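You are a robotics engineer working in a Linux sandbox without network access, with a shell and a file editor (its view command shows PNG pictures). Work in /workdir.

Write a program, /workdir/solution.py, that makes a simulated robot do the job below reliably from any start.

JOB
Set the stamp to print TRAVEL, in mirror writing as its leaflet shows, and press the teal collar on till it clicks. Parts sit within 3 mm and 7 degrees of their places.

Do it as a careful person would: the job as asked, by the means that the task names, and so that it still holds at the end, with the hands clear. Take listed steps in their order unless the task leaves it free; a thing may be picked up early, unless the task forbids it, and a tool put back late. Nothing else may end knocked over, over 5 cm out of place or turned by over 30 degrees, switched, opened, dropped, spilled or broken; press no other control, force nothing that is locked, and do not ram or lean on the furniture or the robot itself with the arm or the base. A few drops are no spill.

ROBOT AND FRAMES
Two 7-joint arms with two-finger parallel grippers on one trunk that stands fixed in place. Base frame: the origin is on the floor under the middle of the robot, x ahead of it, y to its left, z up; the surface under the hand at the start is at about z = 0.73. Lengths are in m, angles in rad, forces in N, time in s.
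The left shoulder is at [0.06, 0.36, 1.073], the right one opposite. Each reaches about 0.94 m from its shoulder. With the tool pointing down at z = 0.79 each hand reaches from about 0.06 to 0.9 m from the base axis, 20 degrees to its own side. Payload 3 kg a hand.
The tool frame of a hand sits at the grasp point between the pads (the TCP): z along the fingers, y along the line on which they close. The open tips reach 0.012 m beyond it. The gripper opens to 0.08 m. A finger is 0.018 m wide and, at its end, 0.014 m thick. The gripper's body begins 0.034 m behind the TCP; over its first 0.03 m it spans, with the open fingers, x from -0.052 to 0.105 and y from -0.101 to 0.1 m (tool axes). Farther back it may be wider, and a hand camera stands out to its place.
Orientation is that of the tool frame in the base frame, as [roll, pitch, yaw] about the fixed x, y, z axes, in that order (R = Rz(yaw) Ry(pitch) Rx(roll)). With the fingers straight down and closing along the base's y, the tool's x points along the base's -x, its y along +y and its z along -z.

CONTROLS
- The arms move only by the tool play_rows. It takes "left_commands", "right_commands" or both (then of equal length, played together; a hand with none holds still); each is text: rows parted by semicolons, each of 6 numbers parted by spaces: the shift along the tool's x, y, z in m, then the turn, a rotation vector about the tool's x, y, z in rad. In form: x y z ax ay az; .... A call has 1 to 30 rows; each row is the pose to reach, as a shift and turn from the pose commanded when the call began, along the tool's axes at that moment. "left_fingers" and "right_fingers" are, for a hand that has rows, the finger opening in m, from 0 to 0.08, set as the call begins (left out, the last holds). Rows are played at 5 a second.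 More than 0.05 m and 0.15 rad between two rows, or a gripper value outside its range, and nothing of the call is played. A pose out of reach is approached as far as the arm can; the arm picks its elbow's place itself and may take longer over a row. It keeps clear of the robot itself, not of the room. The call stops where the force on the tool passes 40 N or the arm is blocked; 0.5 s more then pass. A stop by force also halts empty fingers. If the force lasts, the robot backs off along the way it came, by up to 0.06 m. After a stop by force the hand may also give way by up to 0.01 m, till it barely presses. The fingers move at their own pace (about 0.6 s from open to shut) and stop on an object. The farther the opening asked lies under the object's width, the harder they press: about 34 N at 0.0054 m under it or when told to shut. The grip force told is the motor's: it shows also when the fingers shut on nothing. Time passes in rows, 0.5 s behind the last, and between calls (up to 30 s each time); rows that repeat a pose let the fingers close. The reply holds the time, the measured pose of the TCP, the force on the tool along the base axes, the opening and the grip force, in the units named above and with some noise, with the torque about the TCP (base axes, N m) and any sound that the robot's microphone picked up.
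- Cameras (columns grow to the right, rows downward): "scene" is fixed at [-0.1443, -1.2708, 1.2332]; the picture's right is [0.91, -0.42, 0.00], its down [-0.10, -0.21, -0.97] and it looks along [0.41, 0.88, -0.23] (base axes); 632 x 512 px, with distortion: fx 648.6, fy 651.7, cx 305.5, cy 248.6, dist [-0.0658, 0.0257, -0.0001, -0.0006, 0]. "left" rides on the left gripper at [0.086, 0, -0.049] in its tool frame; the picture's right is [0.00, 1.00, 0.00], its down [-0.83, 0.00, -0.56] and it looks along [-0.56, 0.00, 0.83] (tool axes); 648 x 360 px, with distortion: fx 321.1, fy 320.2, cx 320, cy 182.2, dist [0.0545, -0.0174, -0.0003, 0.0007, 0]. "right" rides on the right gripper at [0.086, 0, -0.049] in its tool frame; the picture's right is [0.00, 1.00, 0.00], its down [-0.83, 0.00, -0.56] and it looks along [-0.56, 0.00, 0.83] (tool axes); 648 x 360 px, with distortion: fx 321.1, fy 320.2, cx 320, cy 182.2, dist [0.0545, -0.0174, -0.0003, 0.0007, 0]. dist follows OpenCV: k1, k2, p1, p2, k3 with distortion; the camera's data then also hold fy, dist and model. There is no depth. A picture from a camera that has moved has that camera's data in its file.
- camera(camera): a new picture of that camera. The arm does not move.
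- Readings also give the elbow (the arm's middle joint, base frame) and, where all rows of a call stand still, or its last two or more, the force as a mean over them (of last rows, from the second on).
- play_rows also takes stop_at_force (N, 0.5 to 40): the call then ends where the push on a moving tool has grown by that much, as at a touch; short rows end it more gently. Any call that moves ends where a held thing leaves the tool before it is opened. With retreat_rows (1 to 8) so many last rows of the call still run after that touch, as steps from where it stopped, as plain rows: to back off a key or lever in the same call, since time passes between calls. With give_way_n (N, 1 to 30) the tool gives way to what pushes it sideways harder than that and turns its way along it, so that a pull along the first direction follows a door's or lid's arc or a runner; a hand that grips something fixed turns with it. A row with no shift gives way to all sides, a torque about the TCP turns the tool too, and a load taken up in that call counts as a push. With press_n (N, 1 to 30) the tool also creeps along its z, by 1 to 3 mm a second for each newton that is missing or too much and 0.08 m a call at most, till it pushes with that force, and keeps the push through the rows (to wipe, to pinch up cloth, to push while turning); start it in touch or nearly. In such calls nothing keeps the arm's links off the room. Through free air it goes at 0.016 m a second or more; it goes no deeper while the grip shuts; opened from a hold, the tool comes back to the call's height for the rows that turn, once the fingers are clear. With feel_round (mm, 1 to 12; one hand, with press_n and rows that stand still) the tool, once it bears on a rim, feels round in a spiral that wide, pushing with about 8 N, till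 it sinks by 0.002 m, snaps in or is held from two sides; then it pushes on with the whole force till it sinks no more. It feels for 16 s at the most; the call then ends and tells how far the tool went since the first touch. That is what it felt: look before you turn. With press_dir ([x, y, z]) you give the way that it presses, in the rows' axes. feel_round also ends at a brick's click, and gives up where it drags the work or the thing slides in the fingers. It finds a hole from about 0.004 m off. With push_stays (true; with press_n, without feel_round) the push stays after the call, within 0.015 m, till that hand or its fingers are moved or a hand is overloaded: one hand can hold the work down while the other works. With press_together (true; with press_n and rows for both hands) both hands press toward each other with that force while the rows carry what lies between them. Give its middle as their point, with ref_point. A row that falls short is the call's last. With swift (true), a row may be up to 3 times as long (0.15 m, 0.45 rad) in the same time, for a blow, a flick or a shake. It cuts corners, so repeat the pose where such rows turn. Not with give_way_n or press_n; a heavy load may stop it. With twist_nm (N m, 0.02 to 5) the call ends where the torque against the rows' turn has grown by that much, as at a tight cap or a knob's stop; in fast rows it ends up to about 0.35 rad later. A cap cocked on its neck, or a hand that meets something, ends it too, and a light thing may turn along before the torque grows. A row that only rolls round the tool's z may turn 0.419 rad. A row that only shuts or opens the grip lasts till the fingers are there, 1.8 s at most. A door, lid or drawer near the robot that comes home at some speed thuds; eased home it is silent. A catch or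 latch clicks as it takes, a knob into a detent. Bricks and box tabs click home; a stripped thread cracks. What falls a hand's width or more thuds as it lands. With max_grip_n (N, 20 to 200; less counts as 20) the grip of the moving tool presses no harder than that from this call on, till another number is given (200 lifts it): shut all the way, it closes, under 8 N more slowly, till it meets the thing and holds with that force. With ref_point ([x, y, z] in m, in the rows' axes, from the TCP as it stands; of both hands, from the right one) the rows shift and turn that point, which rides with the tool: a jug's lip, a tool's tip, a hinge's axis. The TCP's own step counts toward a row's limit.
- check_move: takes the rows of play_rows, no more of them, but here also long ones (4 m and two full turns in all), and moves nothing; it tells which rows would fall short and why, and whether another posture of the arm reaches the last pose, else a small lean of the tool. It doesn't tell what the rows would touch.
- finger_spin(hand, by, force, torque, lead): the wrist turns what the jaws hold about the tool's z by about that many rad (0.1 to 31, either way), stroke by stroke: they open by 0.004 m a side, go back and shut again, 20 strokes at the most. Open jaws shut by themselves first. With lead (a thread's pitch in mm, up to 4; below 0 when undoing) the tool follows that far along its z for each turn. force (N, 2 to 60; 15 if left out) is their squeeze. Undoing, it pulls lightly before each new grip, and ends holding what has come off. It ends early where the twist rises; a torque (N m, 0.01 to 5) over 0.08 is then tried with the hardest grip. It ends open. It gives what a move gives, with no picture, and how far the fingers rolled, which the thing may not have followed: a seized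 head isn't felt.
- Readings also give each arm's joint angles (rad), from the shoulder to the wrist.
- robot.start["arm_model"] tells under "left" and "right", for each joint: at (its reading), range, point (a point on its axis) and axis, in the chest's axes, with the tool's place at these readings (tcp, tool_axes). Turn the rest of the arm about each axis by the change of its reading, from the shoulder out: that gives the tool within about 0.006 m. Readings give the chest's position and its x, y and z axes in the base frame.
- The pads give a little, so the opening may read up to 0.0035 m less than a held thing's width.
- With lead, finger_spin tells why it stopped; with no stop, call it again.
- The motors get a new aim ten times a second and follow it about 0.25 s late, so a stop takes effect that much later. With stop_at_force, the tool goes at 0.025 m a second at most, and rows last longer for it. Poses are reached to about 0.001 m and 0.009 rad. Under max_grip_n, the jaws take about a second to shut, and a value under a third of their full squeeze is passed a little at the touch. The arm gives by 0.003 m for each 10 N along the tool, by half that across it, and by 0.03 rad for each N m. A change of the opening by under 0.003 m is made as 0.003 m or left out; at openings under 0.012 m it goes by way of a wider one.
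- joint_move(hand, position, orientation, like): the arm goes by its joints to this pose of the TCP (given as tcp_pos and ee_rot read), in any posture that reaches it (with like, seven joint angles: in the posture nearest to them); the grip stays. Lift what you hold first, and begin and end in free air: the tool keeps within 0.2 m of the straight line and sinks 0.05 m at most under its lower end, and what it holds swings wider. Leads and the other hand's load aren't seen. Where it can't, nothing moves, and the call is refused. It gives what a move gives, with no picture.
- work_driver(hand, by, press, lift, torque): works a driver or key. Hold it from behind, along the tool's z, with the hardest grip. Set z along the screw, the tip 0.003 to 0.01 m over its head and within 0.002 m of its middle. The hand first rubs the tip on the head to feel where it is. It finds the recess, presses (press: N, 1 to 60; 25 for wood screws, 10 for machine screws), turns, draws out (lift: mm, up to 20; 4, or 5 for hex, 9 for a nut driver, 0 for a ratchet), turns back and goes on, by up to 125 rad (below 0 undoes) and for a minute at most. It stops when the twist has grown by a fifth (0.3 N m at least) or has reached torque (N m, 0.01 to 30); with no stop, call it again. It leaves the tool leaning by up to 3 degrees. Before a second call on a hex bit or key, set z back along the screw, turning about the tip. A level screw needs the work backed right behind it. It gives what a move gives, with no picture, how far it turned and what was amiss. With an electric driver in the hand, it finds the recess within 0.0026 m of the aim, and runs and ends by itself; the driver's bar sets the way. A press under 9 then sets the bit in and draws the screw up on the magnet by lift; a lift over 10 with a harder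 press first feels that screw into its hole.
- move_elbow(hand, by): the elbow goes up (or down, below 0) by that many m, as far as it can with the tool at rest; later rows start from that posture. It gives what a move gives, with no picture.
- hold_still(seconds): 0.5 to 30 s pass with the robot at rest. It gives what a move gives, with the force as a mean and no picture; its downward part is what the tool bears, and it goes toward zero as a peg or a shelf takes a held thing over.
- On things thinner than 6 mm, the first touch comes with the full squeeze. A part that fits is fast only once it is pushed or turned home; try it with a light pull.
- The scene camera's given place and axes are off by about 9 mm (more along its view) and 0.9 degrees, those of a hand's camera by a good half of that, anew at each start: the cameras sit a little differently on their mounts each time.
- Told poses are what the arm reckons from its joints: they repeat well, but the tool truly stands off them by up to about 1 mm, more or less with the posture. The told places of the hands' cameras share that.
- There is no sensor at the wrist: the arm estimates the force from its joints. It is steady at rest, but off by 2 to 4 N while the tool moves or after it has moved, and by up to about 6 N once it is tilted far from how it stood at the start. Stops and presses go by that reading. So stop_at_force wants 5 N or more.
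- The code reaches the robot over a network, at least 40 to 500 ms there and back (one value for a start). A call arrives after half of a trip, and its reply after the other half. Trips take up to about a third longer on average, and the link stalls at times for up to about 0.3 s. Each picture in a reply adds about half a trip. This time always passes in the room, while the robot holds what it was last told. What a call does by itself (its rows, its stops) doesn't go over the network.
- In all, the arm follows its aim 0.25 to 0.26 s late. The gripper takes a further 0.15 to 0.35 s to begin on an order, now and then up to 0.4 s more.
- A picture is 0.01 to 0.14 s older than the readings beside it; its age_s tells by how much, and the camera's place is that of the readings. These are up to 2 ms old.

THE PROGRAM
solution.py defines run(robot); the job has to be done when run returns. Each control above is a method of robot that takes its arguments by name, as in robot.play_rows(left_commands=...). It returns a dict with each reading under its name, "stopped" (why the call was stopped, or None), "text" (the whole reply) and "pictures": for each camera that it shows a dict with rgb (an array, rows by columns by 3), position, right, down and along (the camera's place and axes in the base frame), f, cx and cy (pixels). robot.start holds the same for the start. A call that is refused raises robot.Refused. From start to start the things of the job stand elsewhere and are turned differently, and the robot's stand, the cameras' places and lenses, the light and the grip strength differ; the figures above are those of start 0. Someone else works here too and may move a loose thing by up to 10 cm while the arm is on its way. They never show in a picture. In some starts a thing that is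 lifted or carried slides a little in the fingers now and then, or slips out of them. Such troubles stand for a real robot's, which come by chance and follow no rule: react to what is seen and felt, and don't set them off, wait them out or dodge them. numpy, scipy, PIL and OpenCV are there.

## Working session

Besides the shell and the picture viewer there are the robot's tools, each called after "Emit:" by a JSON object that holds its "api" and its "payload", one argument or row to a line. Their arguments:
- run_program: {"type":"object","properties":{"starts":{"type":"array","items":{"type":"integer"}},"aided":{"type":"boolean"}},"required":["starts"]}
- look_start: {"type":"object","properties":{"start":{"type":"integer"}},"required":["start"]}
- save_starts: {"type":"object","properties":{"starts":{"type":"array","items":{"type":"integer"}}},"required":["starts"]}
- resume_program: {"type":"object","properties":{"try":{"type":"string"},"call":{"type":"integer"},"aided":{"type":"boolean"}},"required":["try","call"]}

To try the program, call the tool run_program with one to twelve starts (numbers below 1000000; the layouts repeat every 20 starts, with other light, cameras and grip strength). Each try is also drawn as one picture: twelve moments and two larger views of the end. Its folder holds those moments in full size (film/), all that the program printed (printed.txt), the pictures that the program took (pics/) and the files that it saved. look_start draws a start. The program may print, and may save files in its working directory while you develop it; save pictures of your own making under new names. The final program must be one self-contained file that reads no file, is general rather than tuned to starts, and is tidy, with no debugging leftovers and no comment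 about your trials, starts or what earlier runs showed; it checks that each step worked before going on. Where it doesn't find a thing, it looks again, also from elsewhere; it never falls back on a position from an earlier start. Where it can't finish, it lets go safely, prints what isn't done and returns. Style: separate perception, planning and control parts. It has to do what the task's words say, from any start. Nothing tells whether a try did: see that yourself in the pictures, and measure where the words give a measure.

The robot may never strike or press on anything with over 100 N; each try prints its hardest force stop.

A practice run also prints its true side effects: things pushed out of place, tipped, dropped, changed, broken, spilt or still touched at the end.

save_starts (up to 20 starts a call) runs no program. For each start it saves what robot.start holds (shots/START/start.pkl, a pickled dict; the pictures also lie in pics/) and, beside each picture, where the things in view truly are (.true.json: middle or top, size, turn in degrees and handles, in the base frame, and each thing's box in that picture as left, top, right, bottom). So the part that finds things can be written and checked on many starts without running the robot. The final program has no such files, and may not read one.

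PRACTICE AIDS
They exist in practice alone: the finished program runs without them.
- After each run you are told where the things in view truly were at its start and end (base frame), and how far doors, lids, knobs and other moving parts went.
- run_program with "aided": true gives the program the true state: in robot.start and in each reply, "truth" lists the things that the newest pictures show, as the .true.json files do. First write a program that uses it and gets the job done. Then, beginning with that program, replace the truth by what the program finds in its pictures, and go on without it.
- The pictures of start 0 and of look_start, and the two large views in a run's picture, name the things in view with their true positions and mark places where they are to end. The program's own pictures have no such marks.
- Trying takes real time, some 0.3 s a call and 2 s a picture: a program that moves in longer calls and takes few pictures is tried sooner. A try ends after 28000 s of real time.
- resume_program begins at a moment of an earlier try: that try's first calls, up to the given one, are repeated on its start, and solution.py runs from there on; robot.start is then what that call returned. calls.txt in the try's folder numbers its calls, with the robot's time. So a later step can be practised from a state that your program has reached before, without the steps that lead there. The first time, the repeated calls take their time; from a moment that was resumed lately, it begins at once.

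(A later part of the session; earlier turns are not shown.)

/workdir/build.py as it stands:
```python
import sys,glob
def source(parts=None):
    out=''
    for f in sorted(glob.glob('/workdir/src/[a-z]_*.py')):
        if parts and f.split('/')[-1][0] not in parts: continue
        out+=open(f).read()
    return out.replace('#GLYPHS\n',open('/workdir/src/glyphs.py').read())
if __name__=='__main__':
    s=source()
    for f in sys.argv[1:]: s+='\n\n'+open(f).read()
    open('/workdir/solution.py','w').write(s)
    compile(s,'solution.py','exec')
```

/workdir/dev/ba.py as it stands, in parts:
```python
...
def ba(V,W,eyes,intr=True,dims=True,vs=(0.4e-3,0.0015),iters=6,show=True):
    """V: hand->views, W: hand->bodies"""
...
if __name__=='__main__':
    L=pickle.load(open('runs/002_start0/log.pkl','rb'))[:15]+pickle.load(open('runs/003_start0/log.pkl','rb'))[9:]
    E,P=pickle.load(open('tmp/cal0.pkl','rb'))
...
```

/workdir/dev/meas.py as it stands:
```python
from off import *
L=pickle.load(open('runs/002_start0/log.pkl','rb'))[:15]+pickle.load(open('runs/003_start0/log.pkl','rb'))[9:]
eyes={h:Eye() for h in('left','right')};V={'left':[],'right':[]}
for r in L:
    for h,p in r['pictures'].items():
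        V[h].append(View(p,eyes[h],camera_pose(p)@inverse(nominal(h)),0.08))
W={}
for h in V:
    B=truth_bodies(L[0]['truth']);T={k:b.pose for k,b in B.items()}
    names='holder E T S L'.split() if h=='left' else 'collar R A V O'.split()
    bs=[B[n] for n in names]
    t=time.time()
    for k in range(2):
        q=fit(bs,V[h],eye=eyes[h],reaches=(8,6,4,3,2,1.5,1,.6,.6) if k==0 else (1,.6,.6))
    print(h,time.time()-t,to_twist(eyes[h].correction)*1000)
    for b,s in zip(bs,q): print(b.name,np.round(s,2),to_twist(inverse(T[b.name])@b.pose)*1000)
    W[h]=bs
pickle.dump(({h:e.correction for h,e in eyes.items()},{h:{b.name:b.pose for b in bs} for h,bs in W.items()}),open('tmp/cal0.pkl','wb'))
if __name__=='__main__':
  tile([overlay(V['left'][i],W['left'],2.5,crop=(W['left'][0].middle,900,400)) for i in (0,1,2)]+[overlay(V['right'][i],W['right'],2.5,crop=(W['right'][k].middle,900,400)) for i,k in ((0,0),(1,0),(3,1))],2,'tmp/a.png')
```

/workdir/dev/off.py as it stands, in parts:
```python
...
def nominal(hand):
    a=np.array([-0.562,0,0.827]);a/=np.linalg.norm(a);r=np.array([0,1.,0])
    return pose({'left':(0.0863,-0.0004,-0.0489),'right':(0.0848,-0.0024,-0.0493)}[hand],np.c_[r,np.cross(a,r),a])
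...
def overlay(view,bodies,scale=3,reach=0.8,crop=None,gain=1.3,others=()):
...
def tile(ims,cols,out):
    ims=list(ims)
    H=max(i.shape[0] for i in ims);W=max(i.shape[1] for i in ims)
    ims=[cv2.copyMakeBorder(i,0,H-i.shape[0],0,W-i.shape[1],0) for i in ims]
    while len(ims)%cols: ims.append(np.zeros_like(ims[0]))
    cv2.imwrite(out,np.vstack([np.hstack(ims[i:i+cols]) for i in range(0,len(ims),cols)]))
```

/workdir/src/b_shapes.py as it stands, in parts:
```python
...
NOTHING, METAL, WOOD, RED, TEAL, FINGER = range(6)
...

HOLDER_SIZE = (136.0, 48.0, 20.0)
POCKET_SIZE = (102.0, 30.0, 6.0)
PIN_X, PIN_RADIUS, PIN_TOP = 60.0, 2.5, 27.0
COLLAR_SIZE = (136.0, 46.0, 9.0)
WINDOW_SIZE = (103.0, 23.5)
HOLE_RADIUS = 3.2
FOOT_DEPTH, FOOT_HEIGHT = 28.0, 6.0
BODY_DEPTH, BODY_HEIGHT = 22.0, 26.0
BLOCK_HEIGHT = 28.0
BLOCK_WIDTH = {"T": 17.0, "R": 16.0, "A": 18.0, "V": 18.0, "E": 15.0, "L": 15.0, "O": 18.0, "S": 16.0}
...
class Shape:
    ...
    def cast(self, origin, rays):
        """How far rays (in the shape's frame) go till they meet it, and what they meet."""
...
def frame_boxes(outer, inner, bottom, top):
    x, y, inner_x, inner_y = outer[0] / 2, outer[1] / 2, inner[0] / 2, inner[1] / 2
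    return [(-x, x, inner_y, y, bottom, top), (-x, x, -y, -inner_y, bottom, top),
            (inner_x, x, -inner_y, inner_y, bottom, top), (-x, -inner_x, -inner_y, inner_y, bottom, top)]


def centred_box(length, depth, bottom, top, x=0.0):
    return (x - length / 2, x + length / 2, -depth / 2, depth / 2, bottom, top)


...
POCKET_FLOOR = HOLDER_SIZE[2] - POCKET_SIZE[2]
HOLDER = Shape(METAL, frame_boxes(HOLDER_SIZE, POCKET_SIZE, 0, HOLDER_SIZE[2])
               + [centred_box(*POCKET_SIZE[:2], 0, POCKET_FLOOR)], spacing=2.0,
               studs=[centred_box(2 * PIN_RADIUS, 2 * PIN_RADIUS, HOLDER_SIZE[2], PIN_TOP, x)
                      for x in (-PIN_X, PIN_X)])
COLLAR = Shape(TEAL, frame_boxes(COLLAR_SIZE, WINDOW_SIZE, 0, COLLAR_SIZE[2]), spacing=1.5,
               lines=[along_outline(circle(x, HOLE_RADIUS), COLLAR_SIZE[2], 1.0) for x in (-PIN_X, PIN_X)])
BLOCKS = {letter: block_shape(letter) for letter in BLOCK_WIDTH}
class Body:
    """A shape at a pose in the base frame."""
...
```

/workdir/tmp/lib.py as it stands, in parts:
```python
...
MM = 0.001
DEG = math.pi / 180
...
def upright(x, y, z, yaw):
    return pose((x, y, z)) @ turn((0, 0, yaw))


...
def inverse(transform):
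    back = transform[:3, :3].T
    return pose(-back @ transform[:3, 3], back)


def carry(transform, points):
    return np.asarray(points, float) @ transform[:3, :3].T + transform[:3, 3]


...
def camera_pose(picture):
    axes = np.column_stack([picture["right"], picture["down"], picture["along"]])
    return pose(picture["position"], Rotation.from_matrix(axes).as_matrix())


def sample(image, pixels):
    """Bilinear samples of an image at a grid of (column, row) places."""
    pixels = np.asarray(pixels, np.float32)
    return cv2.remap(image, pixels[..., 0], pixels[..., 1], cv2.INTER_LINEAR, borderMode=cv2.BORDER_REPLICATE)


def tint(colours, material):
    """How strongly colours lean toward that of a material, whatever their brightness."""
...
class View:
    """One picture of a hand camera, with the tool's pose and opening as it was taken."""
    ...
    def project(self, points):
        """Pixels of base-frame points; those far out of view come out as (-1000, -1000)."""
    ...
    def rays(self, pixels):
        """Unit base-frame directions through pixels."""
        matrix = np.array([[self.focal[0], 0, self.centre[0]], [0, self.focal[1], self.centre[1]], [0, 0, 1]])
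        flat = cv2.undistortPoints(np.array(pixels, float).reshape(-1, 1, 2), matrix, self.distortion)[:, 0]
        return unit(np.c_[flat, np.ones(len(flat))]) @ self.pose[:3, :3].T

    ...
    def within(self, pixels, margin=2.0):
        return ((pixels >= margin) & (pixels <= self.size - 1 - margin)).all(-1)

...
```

```bash
cd /workdir; python3 - <<'E'
import re
s=open('src/b_shapes.py').read()
s=s.replace('HOLDER_SIZE = (136.0, 48.0, 20.0)','HOLDER_SIZE = (135.3, 47.5, 20.0)').replace('POCKET_SIZE = (102.0, 30.0, 6.0)','POCKET_SIZE = (102.3, 29.4, 8.0)')
s=s.replace('COLLAR_SIZE = (136.0, 46.0, 9.0)','COLLAR_SIZE = (135.9, 45.8, 8.3)').replace('WINDOW_SIZE = (103.0, 23.5)','WINDOW_SIZE = (103.3, 24.0)')
s=s.replace('28.0, 6.0\n','27.6, 7.0\n').replace('22.0, 26.0\n','21.6, 25.5\n')
s=re.sub(r'BLOCK_WIDTH = .*','BLOCK_WIDTH = {"T": 16.5, "R": 16.0, "A": 17.7, "V": 17.4, "E": 14.9, "L": 14.7, "O": 17.6, "S": 15.6}',s)
open('src/b_shapes.py','w').write(s)
E
python3 dev/meas.py >/dev/null; python3 dev/ba.py 0; cat > dev/glyph.py <<'E'
from off import *
V,P=pickle.load(open('tmp/ba.pkl','rb'))
g=np.arange(-110,111)*0.1
X,Y=np.meshgrid(g,g[::-1])
rows=[[],[],[]];out={}
for h in V:
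    for n,T in P[h].items():
        if len(n)>1: continue
        pts=carry(T,np.stack([X,Y,np.full_like(X,27.8)],-1)*MM)
        fs=[];best=None
        for v in V[h]:
            c=carry(T,[0,0,0.028]);d=np.linalg.norm(v.origin-c);px=v.project(pts)
            if d>0.15 or not v.within(px).all():continue
            if (v.cast(v.rays(px[::20,::20]),[])[1]==FINGER).any():continue
            el=math.acos((v.origin-c)[2]/d)/DEG
            if el>45:continue
            im=cv2.remap(v.colours,px[...,0].astype('f4'),px[...,1].astype('f4'),cv2.INTER_CUBIC)
            if best is None or el<best[0]:best=(el,im,v.origin-c)
        el,im,dv=best
        t=tint(im,RED);red=np.median(im[t>np.percentile(t,85)],0)
        ins=(abs(X)<BLOCK_WIDTH[n]/2-.7)&(abs(Y)<10.2)
        wood=np.median(im[ins&(t<np.percentile(t[ins],30))],0)
        f=(im[...,1]-wood[1]*im[...,0]/wood[0]);f0=red[1]-wood[1]*red[0]/wood[0]
        f=(wood[1]-im[...,1])/(wood[1]-red[1])*(t>0.45)
        rows[0].append(np.clip(im[:,:,::-1]*200/wood[0],0,255).astype('u1'))
        m=((f>.5)&(abs(X)<BLOCK_WIDTH[n]/2-.4)&(abs(Y)<9.5)).astype('u1')
        cs,_=cv2.findContours(m,cv2.RETR_CCOMP,cv2.CHAIN_APPROX_NONE)
        o=[]
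        for c in cs:
            if cv2.contourArea(c)<200:continue
            a=cv2.approxPolyDP(c,2.2,True)[:,0];o.append([(round(g[x],1),round(g[::-1][y],1)) for x,y in a])
        out[n]=o
        print(n,round(el),(T[:3,:3].T@dv/dv[2]*2.3)[:2],' | '.join(' '.join('%.1f,%.1f'%p for p in l) for l in o))
        rows[1].append(cv2.cvtColor(m*255,8))
tile(rows[0]+rows[1],8,'tmp/a.png')
E
python3 dev/glyph.py
```

```text
holder med 0.36 agree 0.88; E med 0.21 agree 0.88; T med 0.2 agree 0.91; S med 0.21 agree 0.9; L med 0.24 agree 0.93; collar med 0.17 agree 0.98; A med 0.24 agree 0.88; R med 0.27 agree 0.89; O med 0.17 agree 0.9; V med 0.19 agree 0.94; 
left eye [  0.15  -5.88 -10.57 -11.25  -4.72  -0.48] K [0, 0, 0, 0, 0]
  view rms [0.13 0.15 0.17 0.53 0.48 0.56]
right eye [-1.53 -5.59  3.54 -3.8  -5.3  -4.8 ] K [0, 0, 0, 0, 0]
  view rms [0.33 0.16 0.23 0.59 0.98 0.66]
('holder', 1, np.float64(23.75)) -0.22 +- 0.04; ('holder', 2, np.float64(20.0)) -2.09 +- 0.08; ('holder', 1, np.float64(14.7)) 0.01 +- 0.03; ('holder', 0, np.float64(67.65)) -0.11 +- 0.08; ('holder', 0, np.float64(51.15)) -0.05 +- 0.07; ('holder', 2, np.float64(12.0)) -2.25 +- 0.1; ('blk', 1, np.float64(13.8)) -0.03 +- 0.03; ('blk', 2, np.float64(7.0)) 0.13 +- 0.1; ('w', 'E') -0.02 +- 0.04; ('blk', 1, np.float64(10.8)) 0.01 +- 0.02; ('blk', 2, np.float64(25.5)) -0.12 +- 0.06; ('w', 'T') -0.05 +- 0.03; ('w', 'S') -0.01 +- 0.03; ('w', 'L') -0.03 +- 0.03; ('collar', 1, np.float64(22.9)) 0.02 +- 0.06; ('collar', 2, np.float64(8.3)) -0.05 +- 0.07; ('collar', 1, np.float64(12.0)) -0.01 +- 0.05; ('collar', 0, np.float64(67.95)) 0.1 +- 0.15; ('collar', 0, np.float64(51.65)) 0.05 +- 0.12; ('holex',) 0.05 +- 0.16; ('w', 'A') 0.01 +- 0.03; ('w', 'R') 0.03 +- 0.03; ('w', 'O') -0.08 +- 0.06; ('w', 'V') -0.0 +- 0.06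; 
E 12 [-0.47 -0.19] -5.8,7.8 -6.1,7.2 -6.1,4.6 -5.8,4.0 -4.6,3.6 0.0,3.4 0.5,3.0 -0.7,2.4 -3.6,2.3 -4.5,1.9 -5.0,0.5 -4.8,-1.7 -3.6,-2.2 0.2,-2.3 0.7,-2.8 0.2,-3.7 -3.2,-3.8 -5.7,-4.4 -5.7,-7.8 5.3,-7.8 5.7,-2.3 5.5,7.7 4.8,8.0 -1.3,8.1 -2.8,8.4
T 13 [ 0.47 -0.21] -6.2,8.0 -6.8,5.8 -6.4,3.9 -5.6,3.4 -3.4,3.3 -2.8,2.9 -2.2,-7.9 -1.4,-8.2 2.2,-8.0 2.6,-5.8 2.4,0.2 2.7,3.0 3.2,3.5 5.9,3.7 6.5,4.1 6.4,7.5 5.5,8.0
S 13 [-0.03 -0.53] -1.6,8.4 -3.5,7.6 -5.2,6.1 -5.8,2.9 -4.6,1.6 -5.3,0.7 -6.0,-1.3 -6.0,-3.7 -5.4,-5.7 -4.1,-7.3 -1.7,-8.2 1.7,-8.1 4.2,-7.0 5.5,-5.1 5.8,-2.7 3.8,-1.6 5.3,0.4 5.8,3.9 4.4,6.6 3.2,7.5 0.6,8.3
L 13 [0.46 0.22] 5.5,7.9 1.3,7.7 0.9,-2.9 0.1,-3.5 -5.2,-3.8 -6.0,-5.2 -5.8,-7.4 -5.2,-8.3 -3.8,-8.7 4.0,-8.5 5.6,-7.8 5.9,-2.5
R 3 [ 0.08 -0.09] -3.8,7.9 -5.5,6.4 -6.3,4.3 -6.0,1.4 -4.0,-1.3 -6.2,-7.3 -5.2,-7.6 -2.2,-7.5 -0.2,-3.0 0.5,-2.2 1.3,-2.1 1.8,-2.8 2.1,-7.4 3.0,-7.7 5.6,-7.6 5.9,-7.2 5.8,7.8 3.7,8.2 -1.9,8.2 | -2.0,3.2 -1.7,3.9 -0.8,4.5 1.4,4.4 1.8,3.6 1.6,2.2 1.1,1.8 -1.3,1.9 -1.9,2.5
A 12 [0.34 0.38] 2.3,8.0 -1.6,8.1 -2.4,7.5 -6.7,-5.8 -6.9,-7.5 -6.6,-7.8 -3.5,-7.9 -1.5,-5.7 2.1,-5.8 2.8,-7.4 3.6,-7.9 6.3,-7.9 6.9,-7.5 6.1,-3.5 2.9,7.1 | 0.2,1.6 0.8,0.5 1.1,-1.3 0.5,-1.8 -0.6,-1.8 -1.0,-1.0 -0.4,1.0
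V 13 [-0.36  0.36] 6.5,8.0 4.2,8.2 2.3,7.7 0.8,1.6 -0.2,-0.3 -1.0,1.1 -2.8,7.7 -3.6,8.1 -6.1,8.1 -6.7,7.8 -6.8,6.9 -2.8,-6.8 -2.1,-7.8 1.9,-7.9 2.6,-7.3 6.8,7.4
O 12 [ 0.13 -0.48] -2.2,7.8 -4.5,6.5 -6.2,4.0 -6.8,1.3 -6.8,-0.8 -6.3,-3.4 -5.0,-5.8 -2.5,-7.6 -1.2,-7.9 2.7,-7.6 4.3,-6.8 6.2,-4.2 6.8,-1.7 6.9,1.4 6.6,3.0 5.3,5.6 3.3,7.3 1.2,8.0 | -0.5,4.0 1.5,3.7 2.6,2.0 2.6,-2.0 2.1,-3.1 0.6,-4.1 -0.6,-4.1 -2.1,-3.0 -2.6,-1.6 -2.4,2.3 -1.6,3.4
```

View /workdir/tmp/a.png

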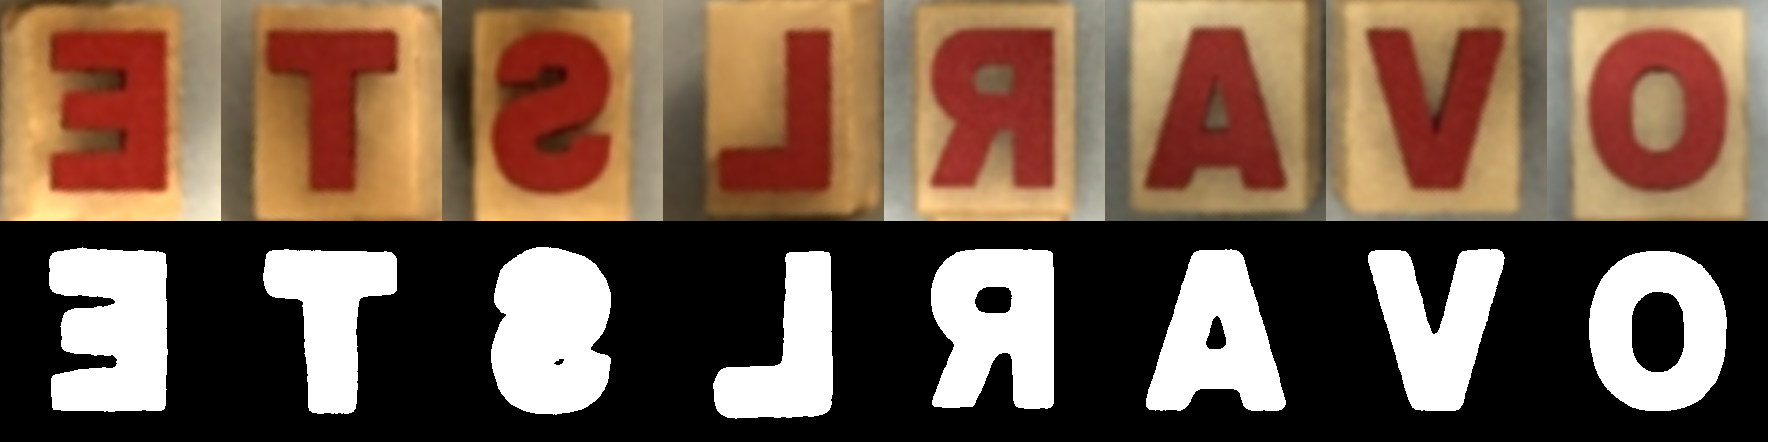

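```bash
cd /workdir; cat > src/glyphs.py <<'E'
# The raised letters as seen from above, upright along +y: outlines of x, y pairs, holes last.
GLYPHS = {
    "T": [(-6.5, 7.9, 6.5, 7.9, 6.5, 3.8, 2.3, 3.8, 2.3, -7.9, -2.3, -7.9, -2.3, 3.8, -6.5, 3.8)],
    "R": [(6.1, 7.9, 6.1, -7.9, 1.7, -7.9, 1.7, -2.2, 0.3, -2.2, -2.0, -7.9, -6.3, -7.9, -3.8, -1.4,
           -5.5, 0.4, -6.2, 3.0, -5.7, 5.6, -4.0, 7.3, -1.5, 7.9),
          (1.7, 4.2, 1.7, 1.6, -1.0, 1.6, -1.8, 2.9, -1.0, 4.2)],
    "A": [(2.5, 7.9, 7.0, -7.9, 2.7, -7.9, 2.0, -5.4, -2.0, -5.4, -2.7, -7.9, -7.0, -7.9, -2.5, 7.9),
          (0.0, 3.2, 1.3, -1.8, -1.3, -1.8)],
    "V": [(6.9, 7.9, 2.4, -7.9, -2.4, -7.9, -6.9, 7.9, -2.4, 7.9, 0.0, -1.4, 2.4, 7.9)],
    "E": [(5.7, 7.9, 5.7, -7.9, -5.7, -7.9, -5.7, -4.0, 1.3, -4.0, 1.3, -1.9, -4.6, -1.9, -4.6, 2.0,
           1.3, 2.0, 1.3, 4.0, -5.6, 4.0, -5.6, 7.9)],
    "L": [(5.6, 7.9, 5.6, -7.9, -5.6, -7.9, -5.6, -3.8, 1.2, -3.8, 1.2, 7.9)],
    "O": [(0.0, 7.9, 3.3, 7.2, 5.4, 5.4, 6.6, 2.8, 6.9, 0.0, 6.6, -2.8, 5.4, -5.4, 3.3, -7.2, 0.0, -7.9,
           -3.3, -7.2, -5.4, -5.4, -6.6, -2.8, -6.9, 0.0, -6.6, 2.8, -5.4, 5.4, -3.3, 7.2),
          (0.0, 4.2, 1.8, 3.4, 2.6, 1.4, 2.6, -1.4, 1.8, -3.4, 0.0, -4.2, -1.8, -3.4, -2.6, -1.4,
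           -2.6, 1.4, -1.8, 3.4)],
    "S": [(0.0, 7.9, 3.0, 7.3, 5.0, 5.6, 5.6, 3.3, 5.0, 0.9, 3.2, -0.8, -0.8, -2.1, -1.5, -3.2, -0.2, -4.2,
           1.4, -3.7, 2.0, -2.0, 6.0, -2.6, 5.3, -5.6, 3.2, -7.4, 0.0, -7.9, -3.2, -7.3, -5.3, -5.5,
           -5.9, -3.0, -5.2, -0.4, -3.2, 1.3, 0.8, 2.5, 1.4, 3.4, 0.2, 4.3, -1.2, 3.9, -1.8, 2.6,
           -5.7, 3.1, -5.0, 5.7, -3.0, 7.4)],
}
E
sed -i 's/HOLDER_SIZE = (135.3, 47.5, 20.0)/HOLDER_SIZE = (135.3, 47.3, 18.0)/' src/b_shapes.py
python3 dev/meas.py; python3 dev/ba.py 0; cat > dev/t1.py <<'E'
from off import *
V,P=pickle.load(open('tmp/ba.pkl','rb'))
for h in P: print({n:round(T[2,3]*1000,2) for n,T in P[h].items()})
S={'holder':HOLDER,'collar':COLLAR,**BLOCKS}
W={h:[Body(n,S[n],p) for n,p in P[h].items()] for h in P}
B={b.name:b for h in W for b in W[h]}
ims=[overlay(V['left'][i],W['left'],4,crop=(B[n].middle,300,300)) for i,n in((10,'E'),(13,'T'),(16,'S'),(19,'L'))]+[overlay(V['right'][i],W['right'],4,crop=(B[n].middle,300,300)) for i,n in((7,'R'),(10,'A'),(13,'V'),(16,'O'))]
tile(ims,4,'tmp/b.png')
a=overlay(V['left'][2],W['left'],3.5,crop=(B['holder'].middle,1200,420));b=overlay(V['left'][-1],W['left'],3.5,crop=(B['holder'].middle,1200,600))
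cv2.imwrite('tmp/a.png',np.vstack([cv2.imread('tmp/b.png'),a,b]))
E
python3 dev/t1.py
```

```text
left 4.161879539489746 [  0.09  -6.09 -11.18 -13.97  -4.34  -0.79]
holder [   0.84 5129.  ] [-0.35  0.06  1.71 -4.46 -1.1  -6.62]
E [   0.91 2064.  ] [ 0.51 -0.1  -0.04  0.44  0.73 -0.56]
T [   0.88 3336.  ] [-0.53 -0.17  0.12 -0.36  1.43 -5.98]
S [   0.87 3204.  ] [-0.33 -0.1   0.25  0.26  1.44  2.02]
L [   0.89 1873.  ] [-0.25 -0.74  0.26  1.52  1.49 -4.97]
right 1.925990104675293 [-1.41 -5.81  3.61 -5.25 -4.61 -8.19]
collar [   0.84 2194.  ] [-1.19  0.09 -0.51  3.1   1.3   5.93]
R [   0.67 2088.  ] [ 0.09 -0.69 -0.18 -0.7   1.7  16.59]
A [   0.6 1812. ] [ 0.62  0.3  -0.28  0.23 -0.48 17.05]
V [  0.8 581. ] [-0.58 -0.51  0.6  -0.5   0.66 -2.57]
O [  0.73 890.  ] [-0.38 -0.35  0.6   0.13 -1.69 -7.57]
holder med 0.32 agree 0.86; E med 0.19 agree 0.92; T med 0.21 agree 0.93; S med 0.24 agree 0.9; L med 0.23 agree 0.93; collar med 0.17 agree 0.98; A med 0.21 agree 0.9; R med 0.29 agree 0.9; O med 0.16 agree 0.92; V med 0.2 agree 0.94; 
left eye [  0.16  -5.64 -10.8  -11.    -4.68  -0.75] K [0, 0, 0, 0, 0]
  view rms [0.14 0.18 0.17 0.53 0.49 0.43]
right eye [-1.54 -5.85  3.63 -5.04 -5.51 -4.74] K [0, 0, 0, 0, 0]
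  view rms [0.33 0.16 0.24 0.69 1.03 0.73]
('holder', 1, np.float64(23.65)) -0.03 +- 0.04; ('holder', 2, np.float64(18.0)) -0.43 +- 0.07; ('holder', 1, np.float64(14.7)) -0.04 +- 0.03; ('holder', 0, np.float64(67.65)) -0.13 +- 0.08; ('holder', 0, np.float64(51.15)) -0.08 +- 0.07; ('holder', 2, np.float64(10.0)) -0.54 +- 0.1; ('blk', 1, np.float64(13.8)) -0.05 +- 0.02; ('blk', 2, np.float64(7.0)) 0.17 +- 0.1; ('w', 'E') -0.01 +- 0.04; ('blk', 1, np.float64(10.8)) -0.01 +- 0.02; ('blk', 2, np.float64(25.5)) -0.09 +- 0.06; ('w', 'T') -0.05 +- 0.03; ('w', 'S') -0.02 +- 0.03; ('blk', 2, np.float64(28.0)) -0.28 +- 0.11; ('w', 'L') -0.04 +- 0.03; ('collar', 1, np.float64(22.9)) 0.0 +- 0.06; ('collar', 2, np.float64(8.3)) -0.05 +- 0.07; ('collar', 1, np.float64(12.0)) -0.02 +- 0.05; ('collar', 0, np.float64(67.95)) 0.05 +- 0.15; ('collar', 0, np.float64(51.65)) 0.02 +- 0.12; ('holex',) 0.01 +- 0.15; ('w', 'A') 0.01 +- 0.03; ('w', 'R') 0.03 +- 0.03; ('w', 'O') -0.11 +- 0.06; ('w', 'V') -0.02 +- 0.06; 
{'holder': np.float64(732.01), 'E': np.float64(729.95), 'T': np.float64(730.03), 'S': np.float64(730.15), 'L': np.float64(730.16)}
{'collar': np.float64(730.02), 'R': np.float64(729.86), 'A': np.float64(729.79), 'V': np.float64(730.36), 'O': np.float64(730.23)}
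```

View /workdir/tmp/a.png

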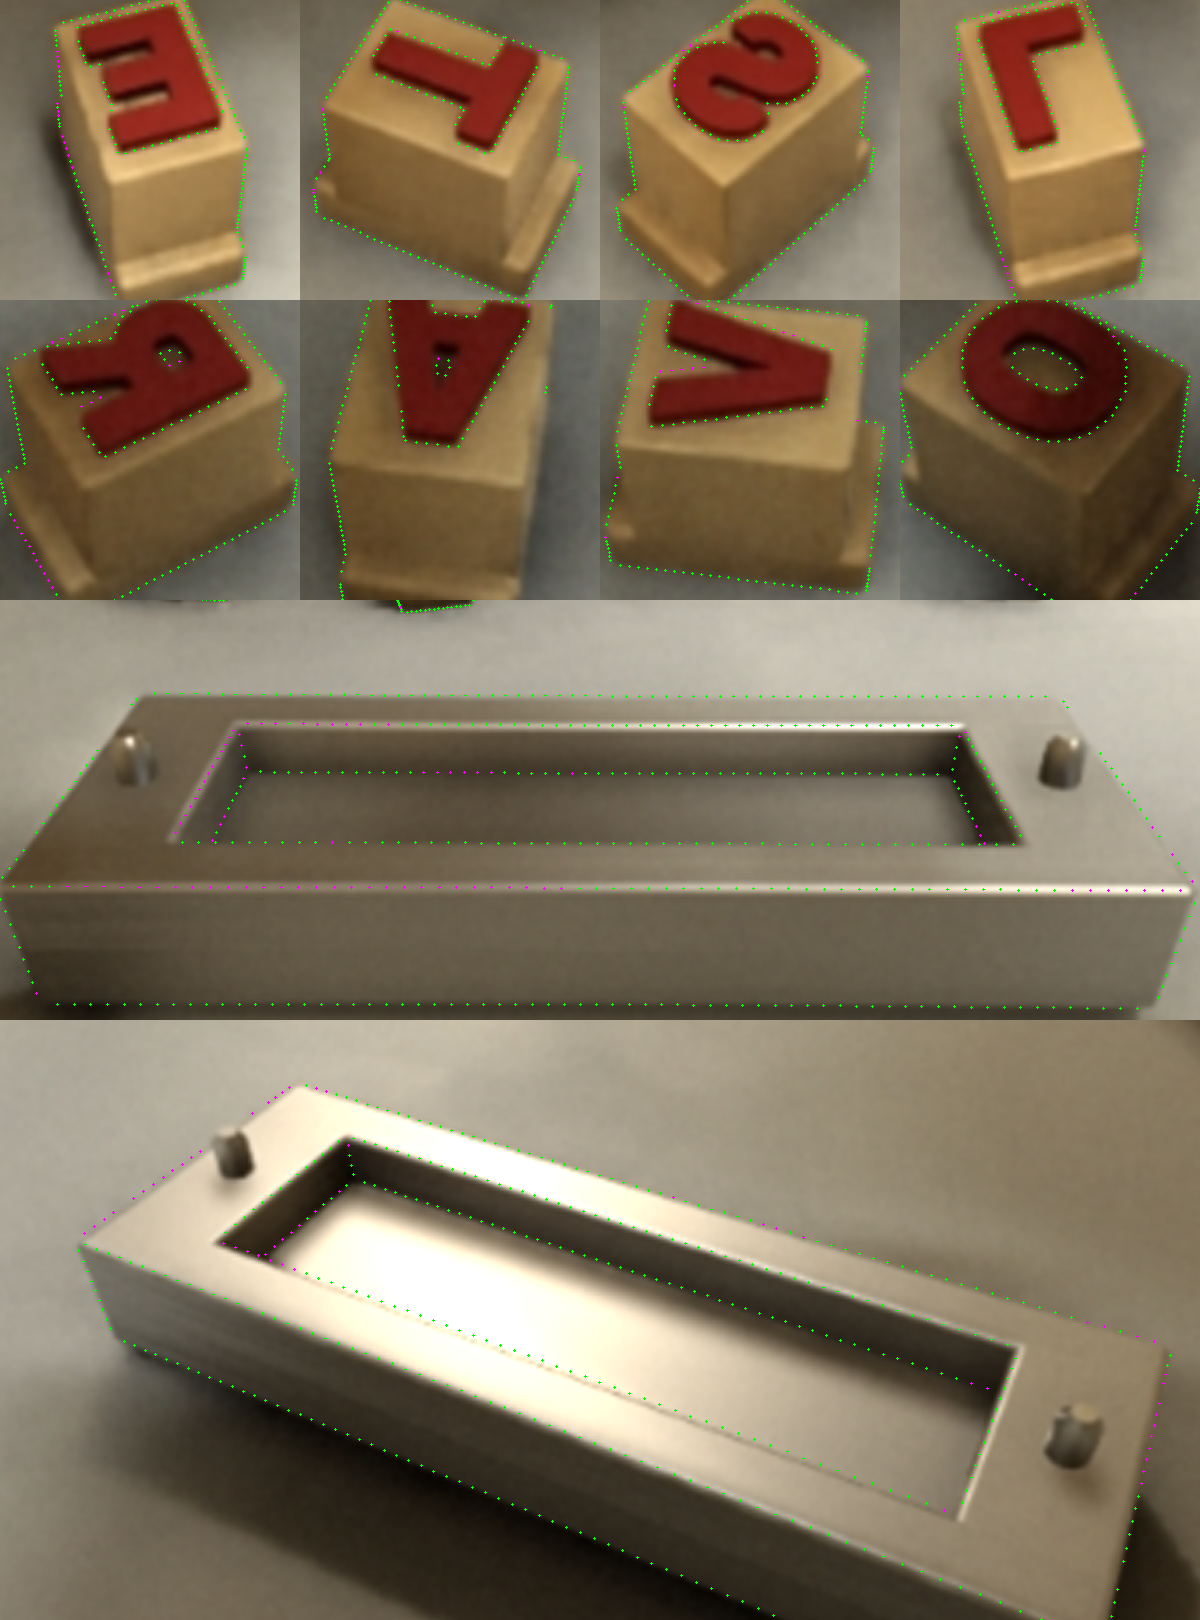

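```bash
cd /workdir; python3 - <<'E'
s=open('src/b_shapes.py').read()
s=s.replace('HOLDER_SIZE = (135.3, 47.3, 18.0)','HOLDER_SIZE = (135.2, 47.3, 19.7)\nSOLE_HEIGHT = 2.0').replace('BLOCK_HEIGHT = 28.0','BLOCK_HEIGHT = 27.8')
s=s.replace('frame_boxes(HOLDER_SIZE, POCKET_SIZE, 0,','frame_boxes(HOLDER_SIZE, POCKET_SIZE, SOLE_HEIGHT,').replace('centred_box(*POCKET_SIZE[:2], 0, POCKET_FLOOR)','centred_box(*POCKET_SIZE[:2], SOLE_HEIGHT, POCKET_FLOOR)')
open('src/b_shapes.py','w').write(s)
E
cat > dev/t2.py <<'E'
from off import *
L=pickle.load(open('runs/002_start0/log.pkl','rb'))[15:]
V,P=pickle.load(open('tmp/ba.pkl','rb'));eye=V['right'][0].eye
vs=[View(r['pictures']['right'],eye,camera_pose(r['pictures']['right'])@inverse(nominal('right')),0.08) for r in L]
# leaflet frame: origin at middle of the bottom edge, x to the right, y away, z up
def plane(p):
    T=upright(p[0],p[1],0.73,p[2]);return T,p[3]
u,w=np.meshgrid(np.arange(-220,220,1.),np.arange(310,-10,-1.))
def rect(v,p,u=u,w=w):
    T,l=plane(p);pts=carry(T,np.stack([u,w*np.sin(l),w*np.cos(l)],-1)*MM);px=v.project(pts)
    return sample(v.colours,px),v.within(px)&(px[...,1]<300)
def cost(p):
    R=[rect(v,p) for v in vs];c=0
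    G=[cv2.GaussianBlur(np.log(a.mean(2)+10),(0,0),sg)-cv2.GaussianBlur(np.log(a.mean(2)+10),(0,0),4*sg) for a,_ in R]
    for i in range(1,len(vs)):
        m=R[0][1]&R[i][1]&(abs(u)<200)&(w>5)&(w<290);c-=np.corrcoef(G[0][m],G[i][m])[0,1]
    return c
p=np.array([0.587,0.056,-88.5*DEG,27*DEG])
for sg in (4,1.5):
    r=minimize(lambda q:cost(p+np.array([q[0]*.01,0,q[1]*.02,q[2]*.02])),np.zeros(3),method='Nelder-Mead',options=dict(initial_simplex=np.r_[np.zeros((1,3)),np.eye(3)*.5],xatol=.01,fatol=1e-3))
    p=p+np.array([r.x[0]*.01,0,r.x[1]*.02,r.x[2]*.02]);print(r.fun,p*[1000,1000,1/DEG,1/DEG])
u2,w2=np.meshgrid(np.arange(-220,220,1/3),np.arange(310,-10,-1/3))
acc=0;n=1e-6
for i,v in enumerate(vs):
    a,m=rect(v,p,u2,w2);k=m*(0.02 if i==0 else 1);acc=acc+a*k[...,None];n=n+k
im=np.clip(acc/n[...,None]*1.4,0,255).astype('u1')[:,:,::-1].copy()
for x in range(-200,201,50): cv2.putText(im,'|%d'%x,((x+220)*3-2,955),0,.5,(0,255,255),1)
for y in range(0,301,50): cv2.putText(im,'_%d'%y,(0,(310-y)*3),0,.5,(0,255,255),1)
t=(tint(acc/n[...,None],TEAL)>0.35).astype('u1')
for c in cv2.findContours(t,cv2.RETR_EXTERNAL,cv2.CHAIN_APPROX_NONE)[0]:
    if cv2.contourArea(c)>900: print([(round(x/3-220),round(310-y/3)) for x,y in cv2.approxPolyDP(cv2.convexHull(c),5,True)[:,0]])
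u3,w3=np.meshgrid(np.arange(55,205,1/8.8),np.arange(95,45,-1/8.8))
a,_=rect(vs[3],p,u3,w3)
b=np.clip(a*1.7,0,255).astype('u1')[:,:1320,::-1]
cv2.imwrite('tmp/a.png',np.vstack([im,b]))
E
python3 dev/t2.py
```

```text
-3.6737530101991647 [581.17  56.   -87.96  30.7 ]
-3.7601638174580256 [582.09  56.   -88.32  30.61]
[(-189, 91), (-105, 80), (-109, 56), (-193, 67)]
[(196, 92), (195, 47), (59, 48), (61, 93)]
[(-84, 109), (44, 92), (37, 54), (-90, 71), (-91, 79)]
[(-124, 134), (-102, 131), (-103, 126), (-125, 129)]
```

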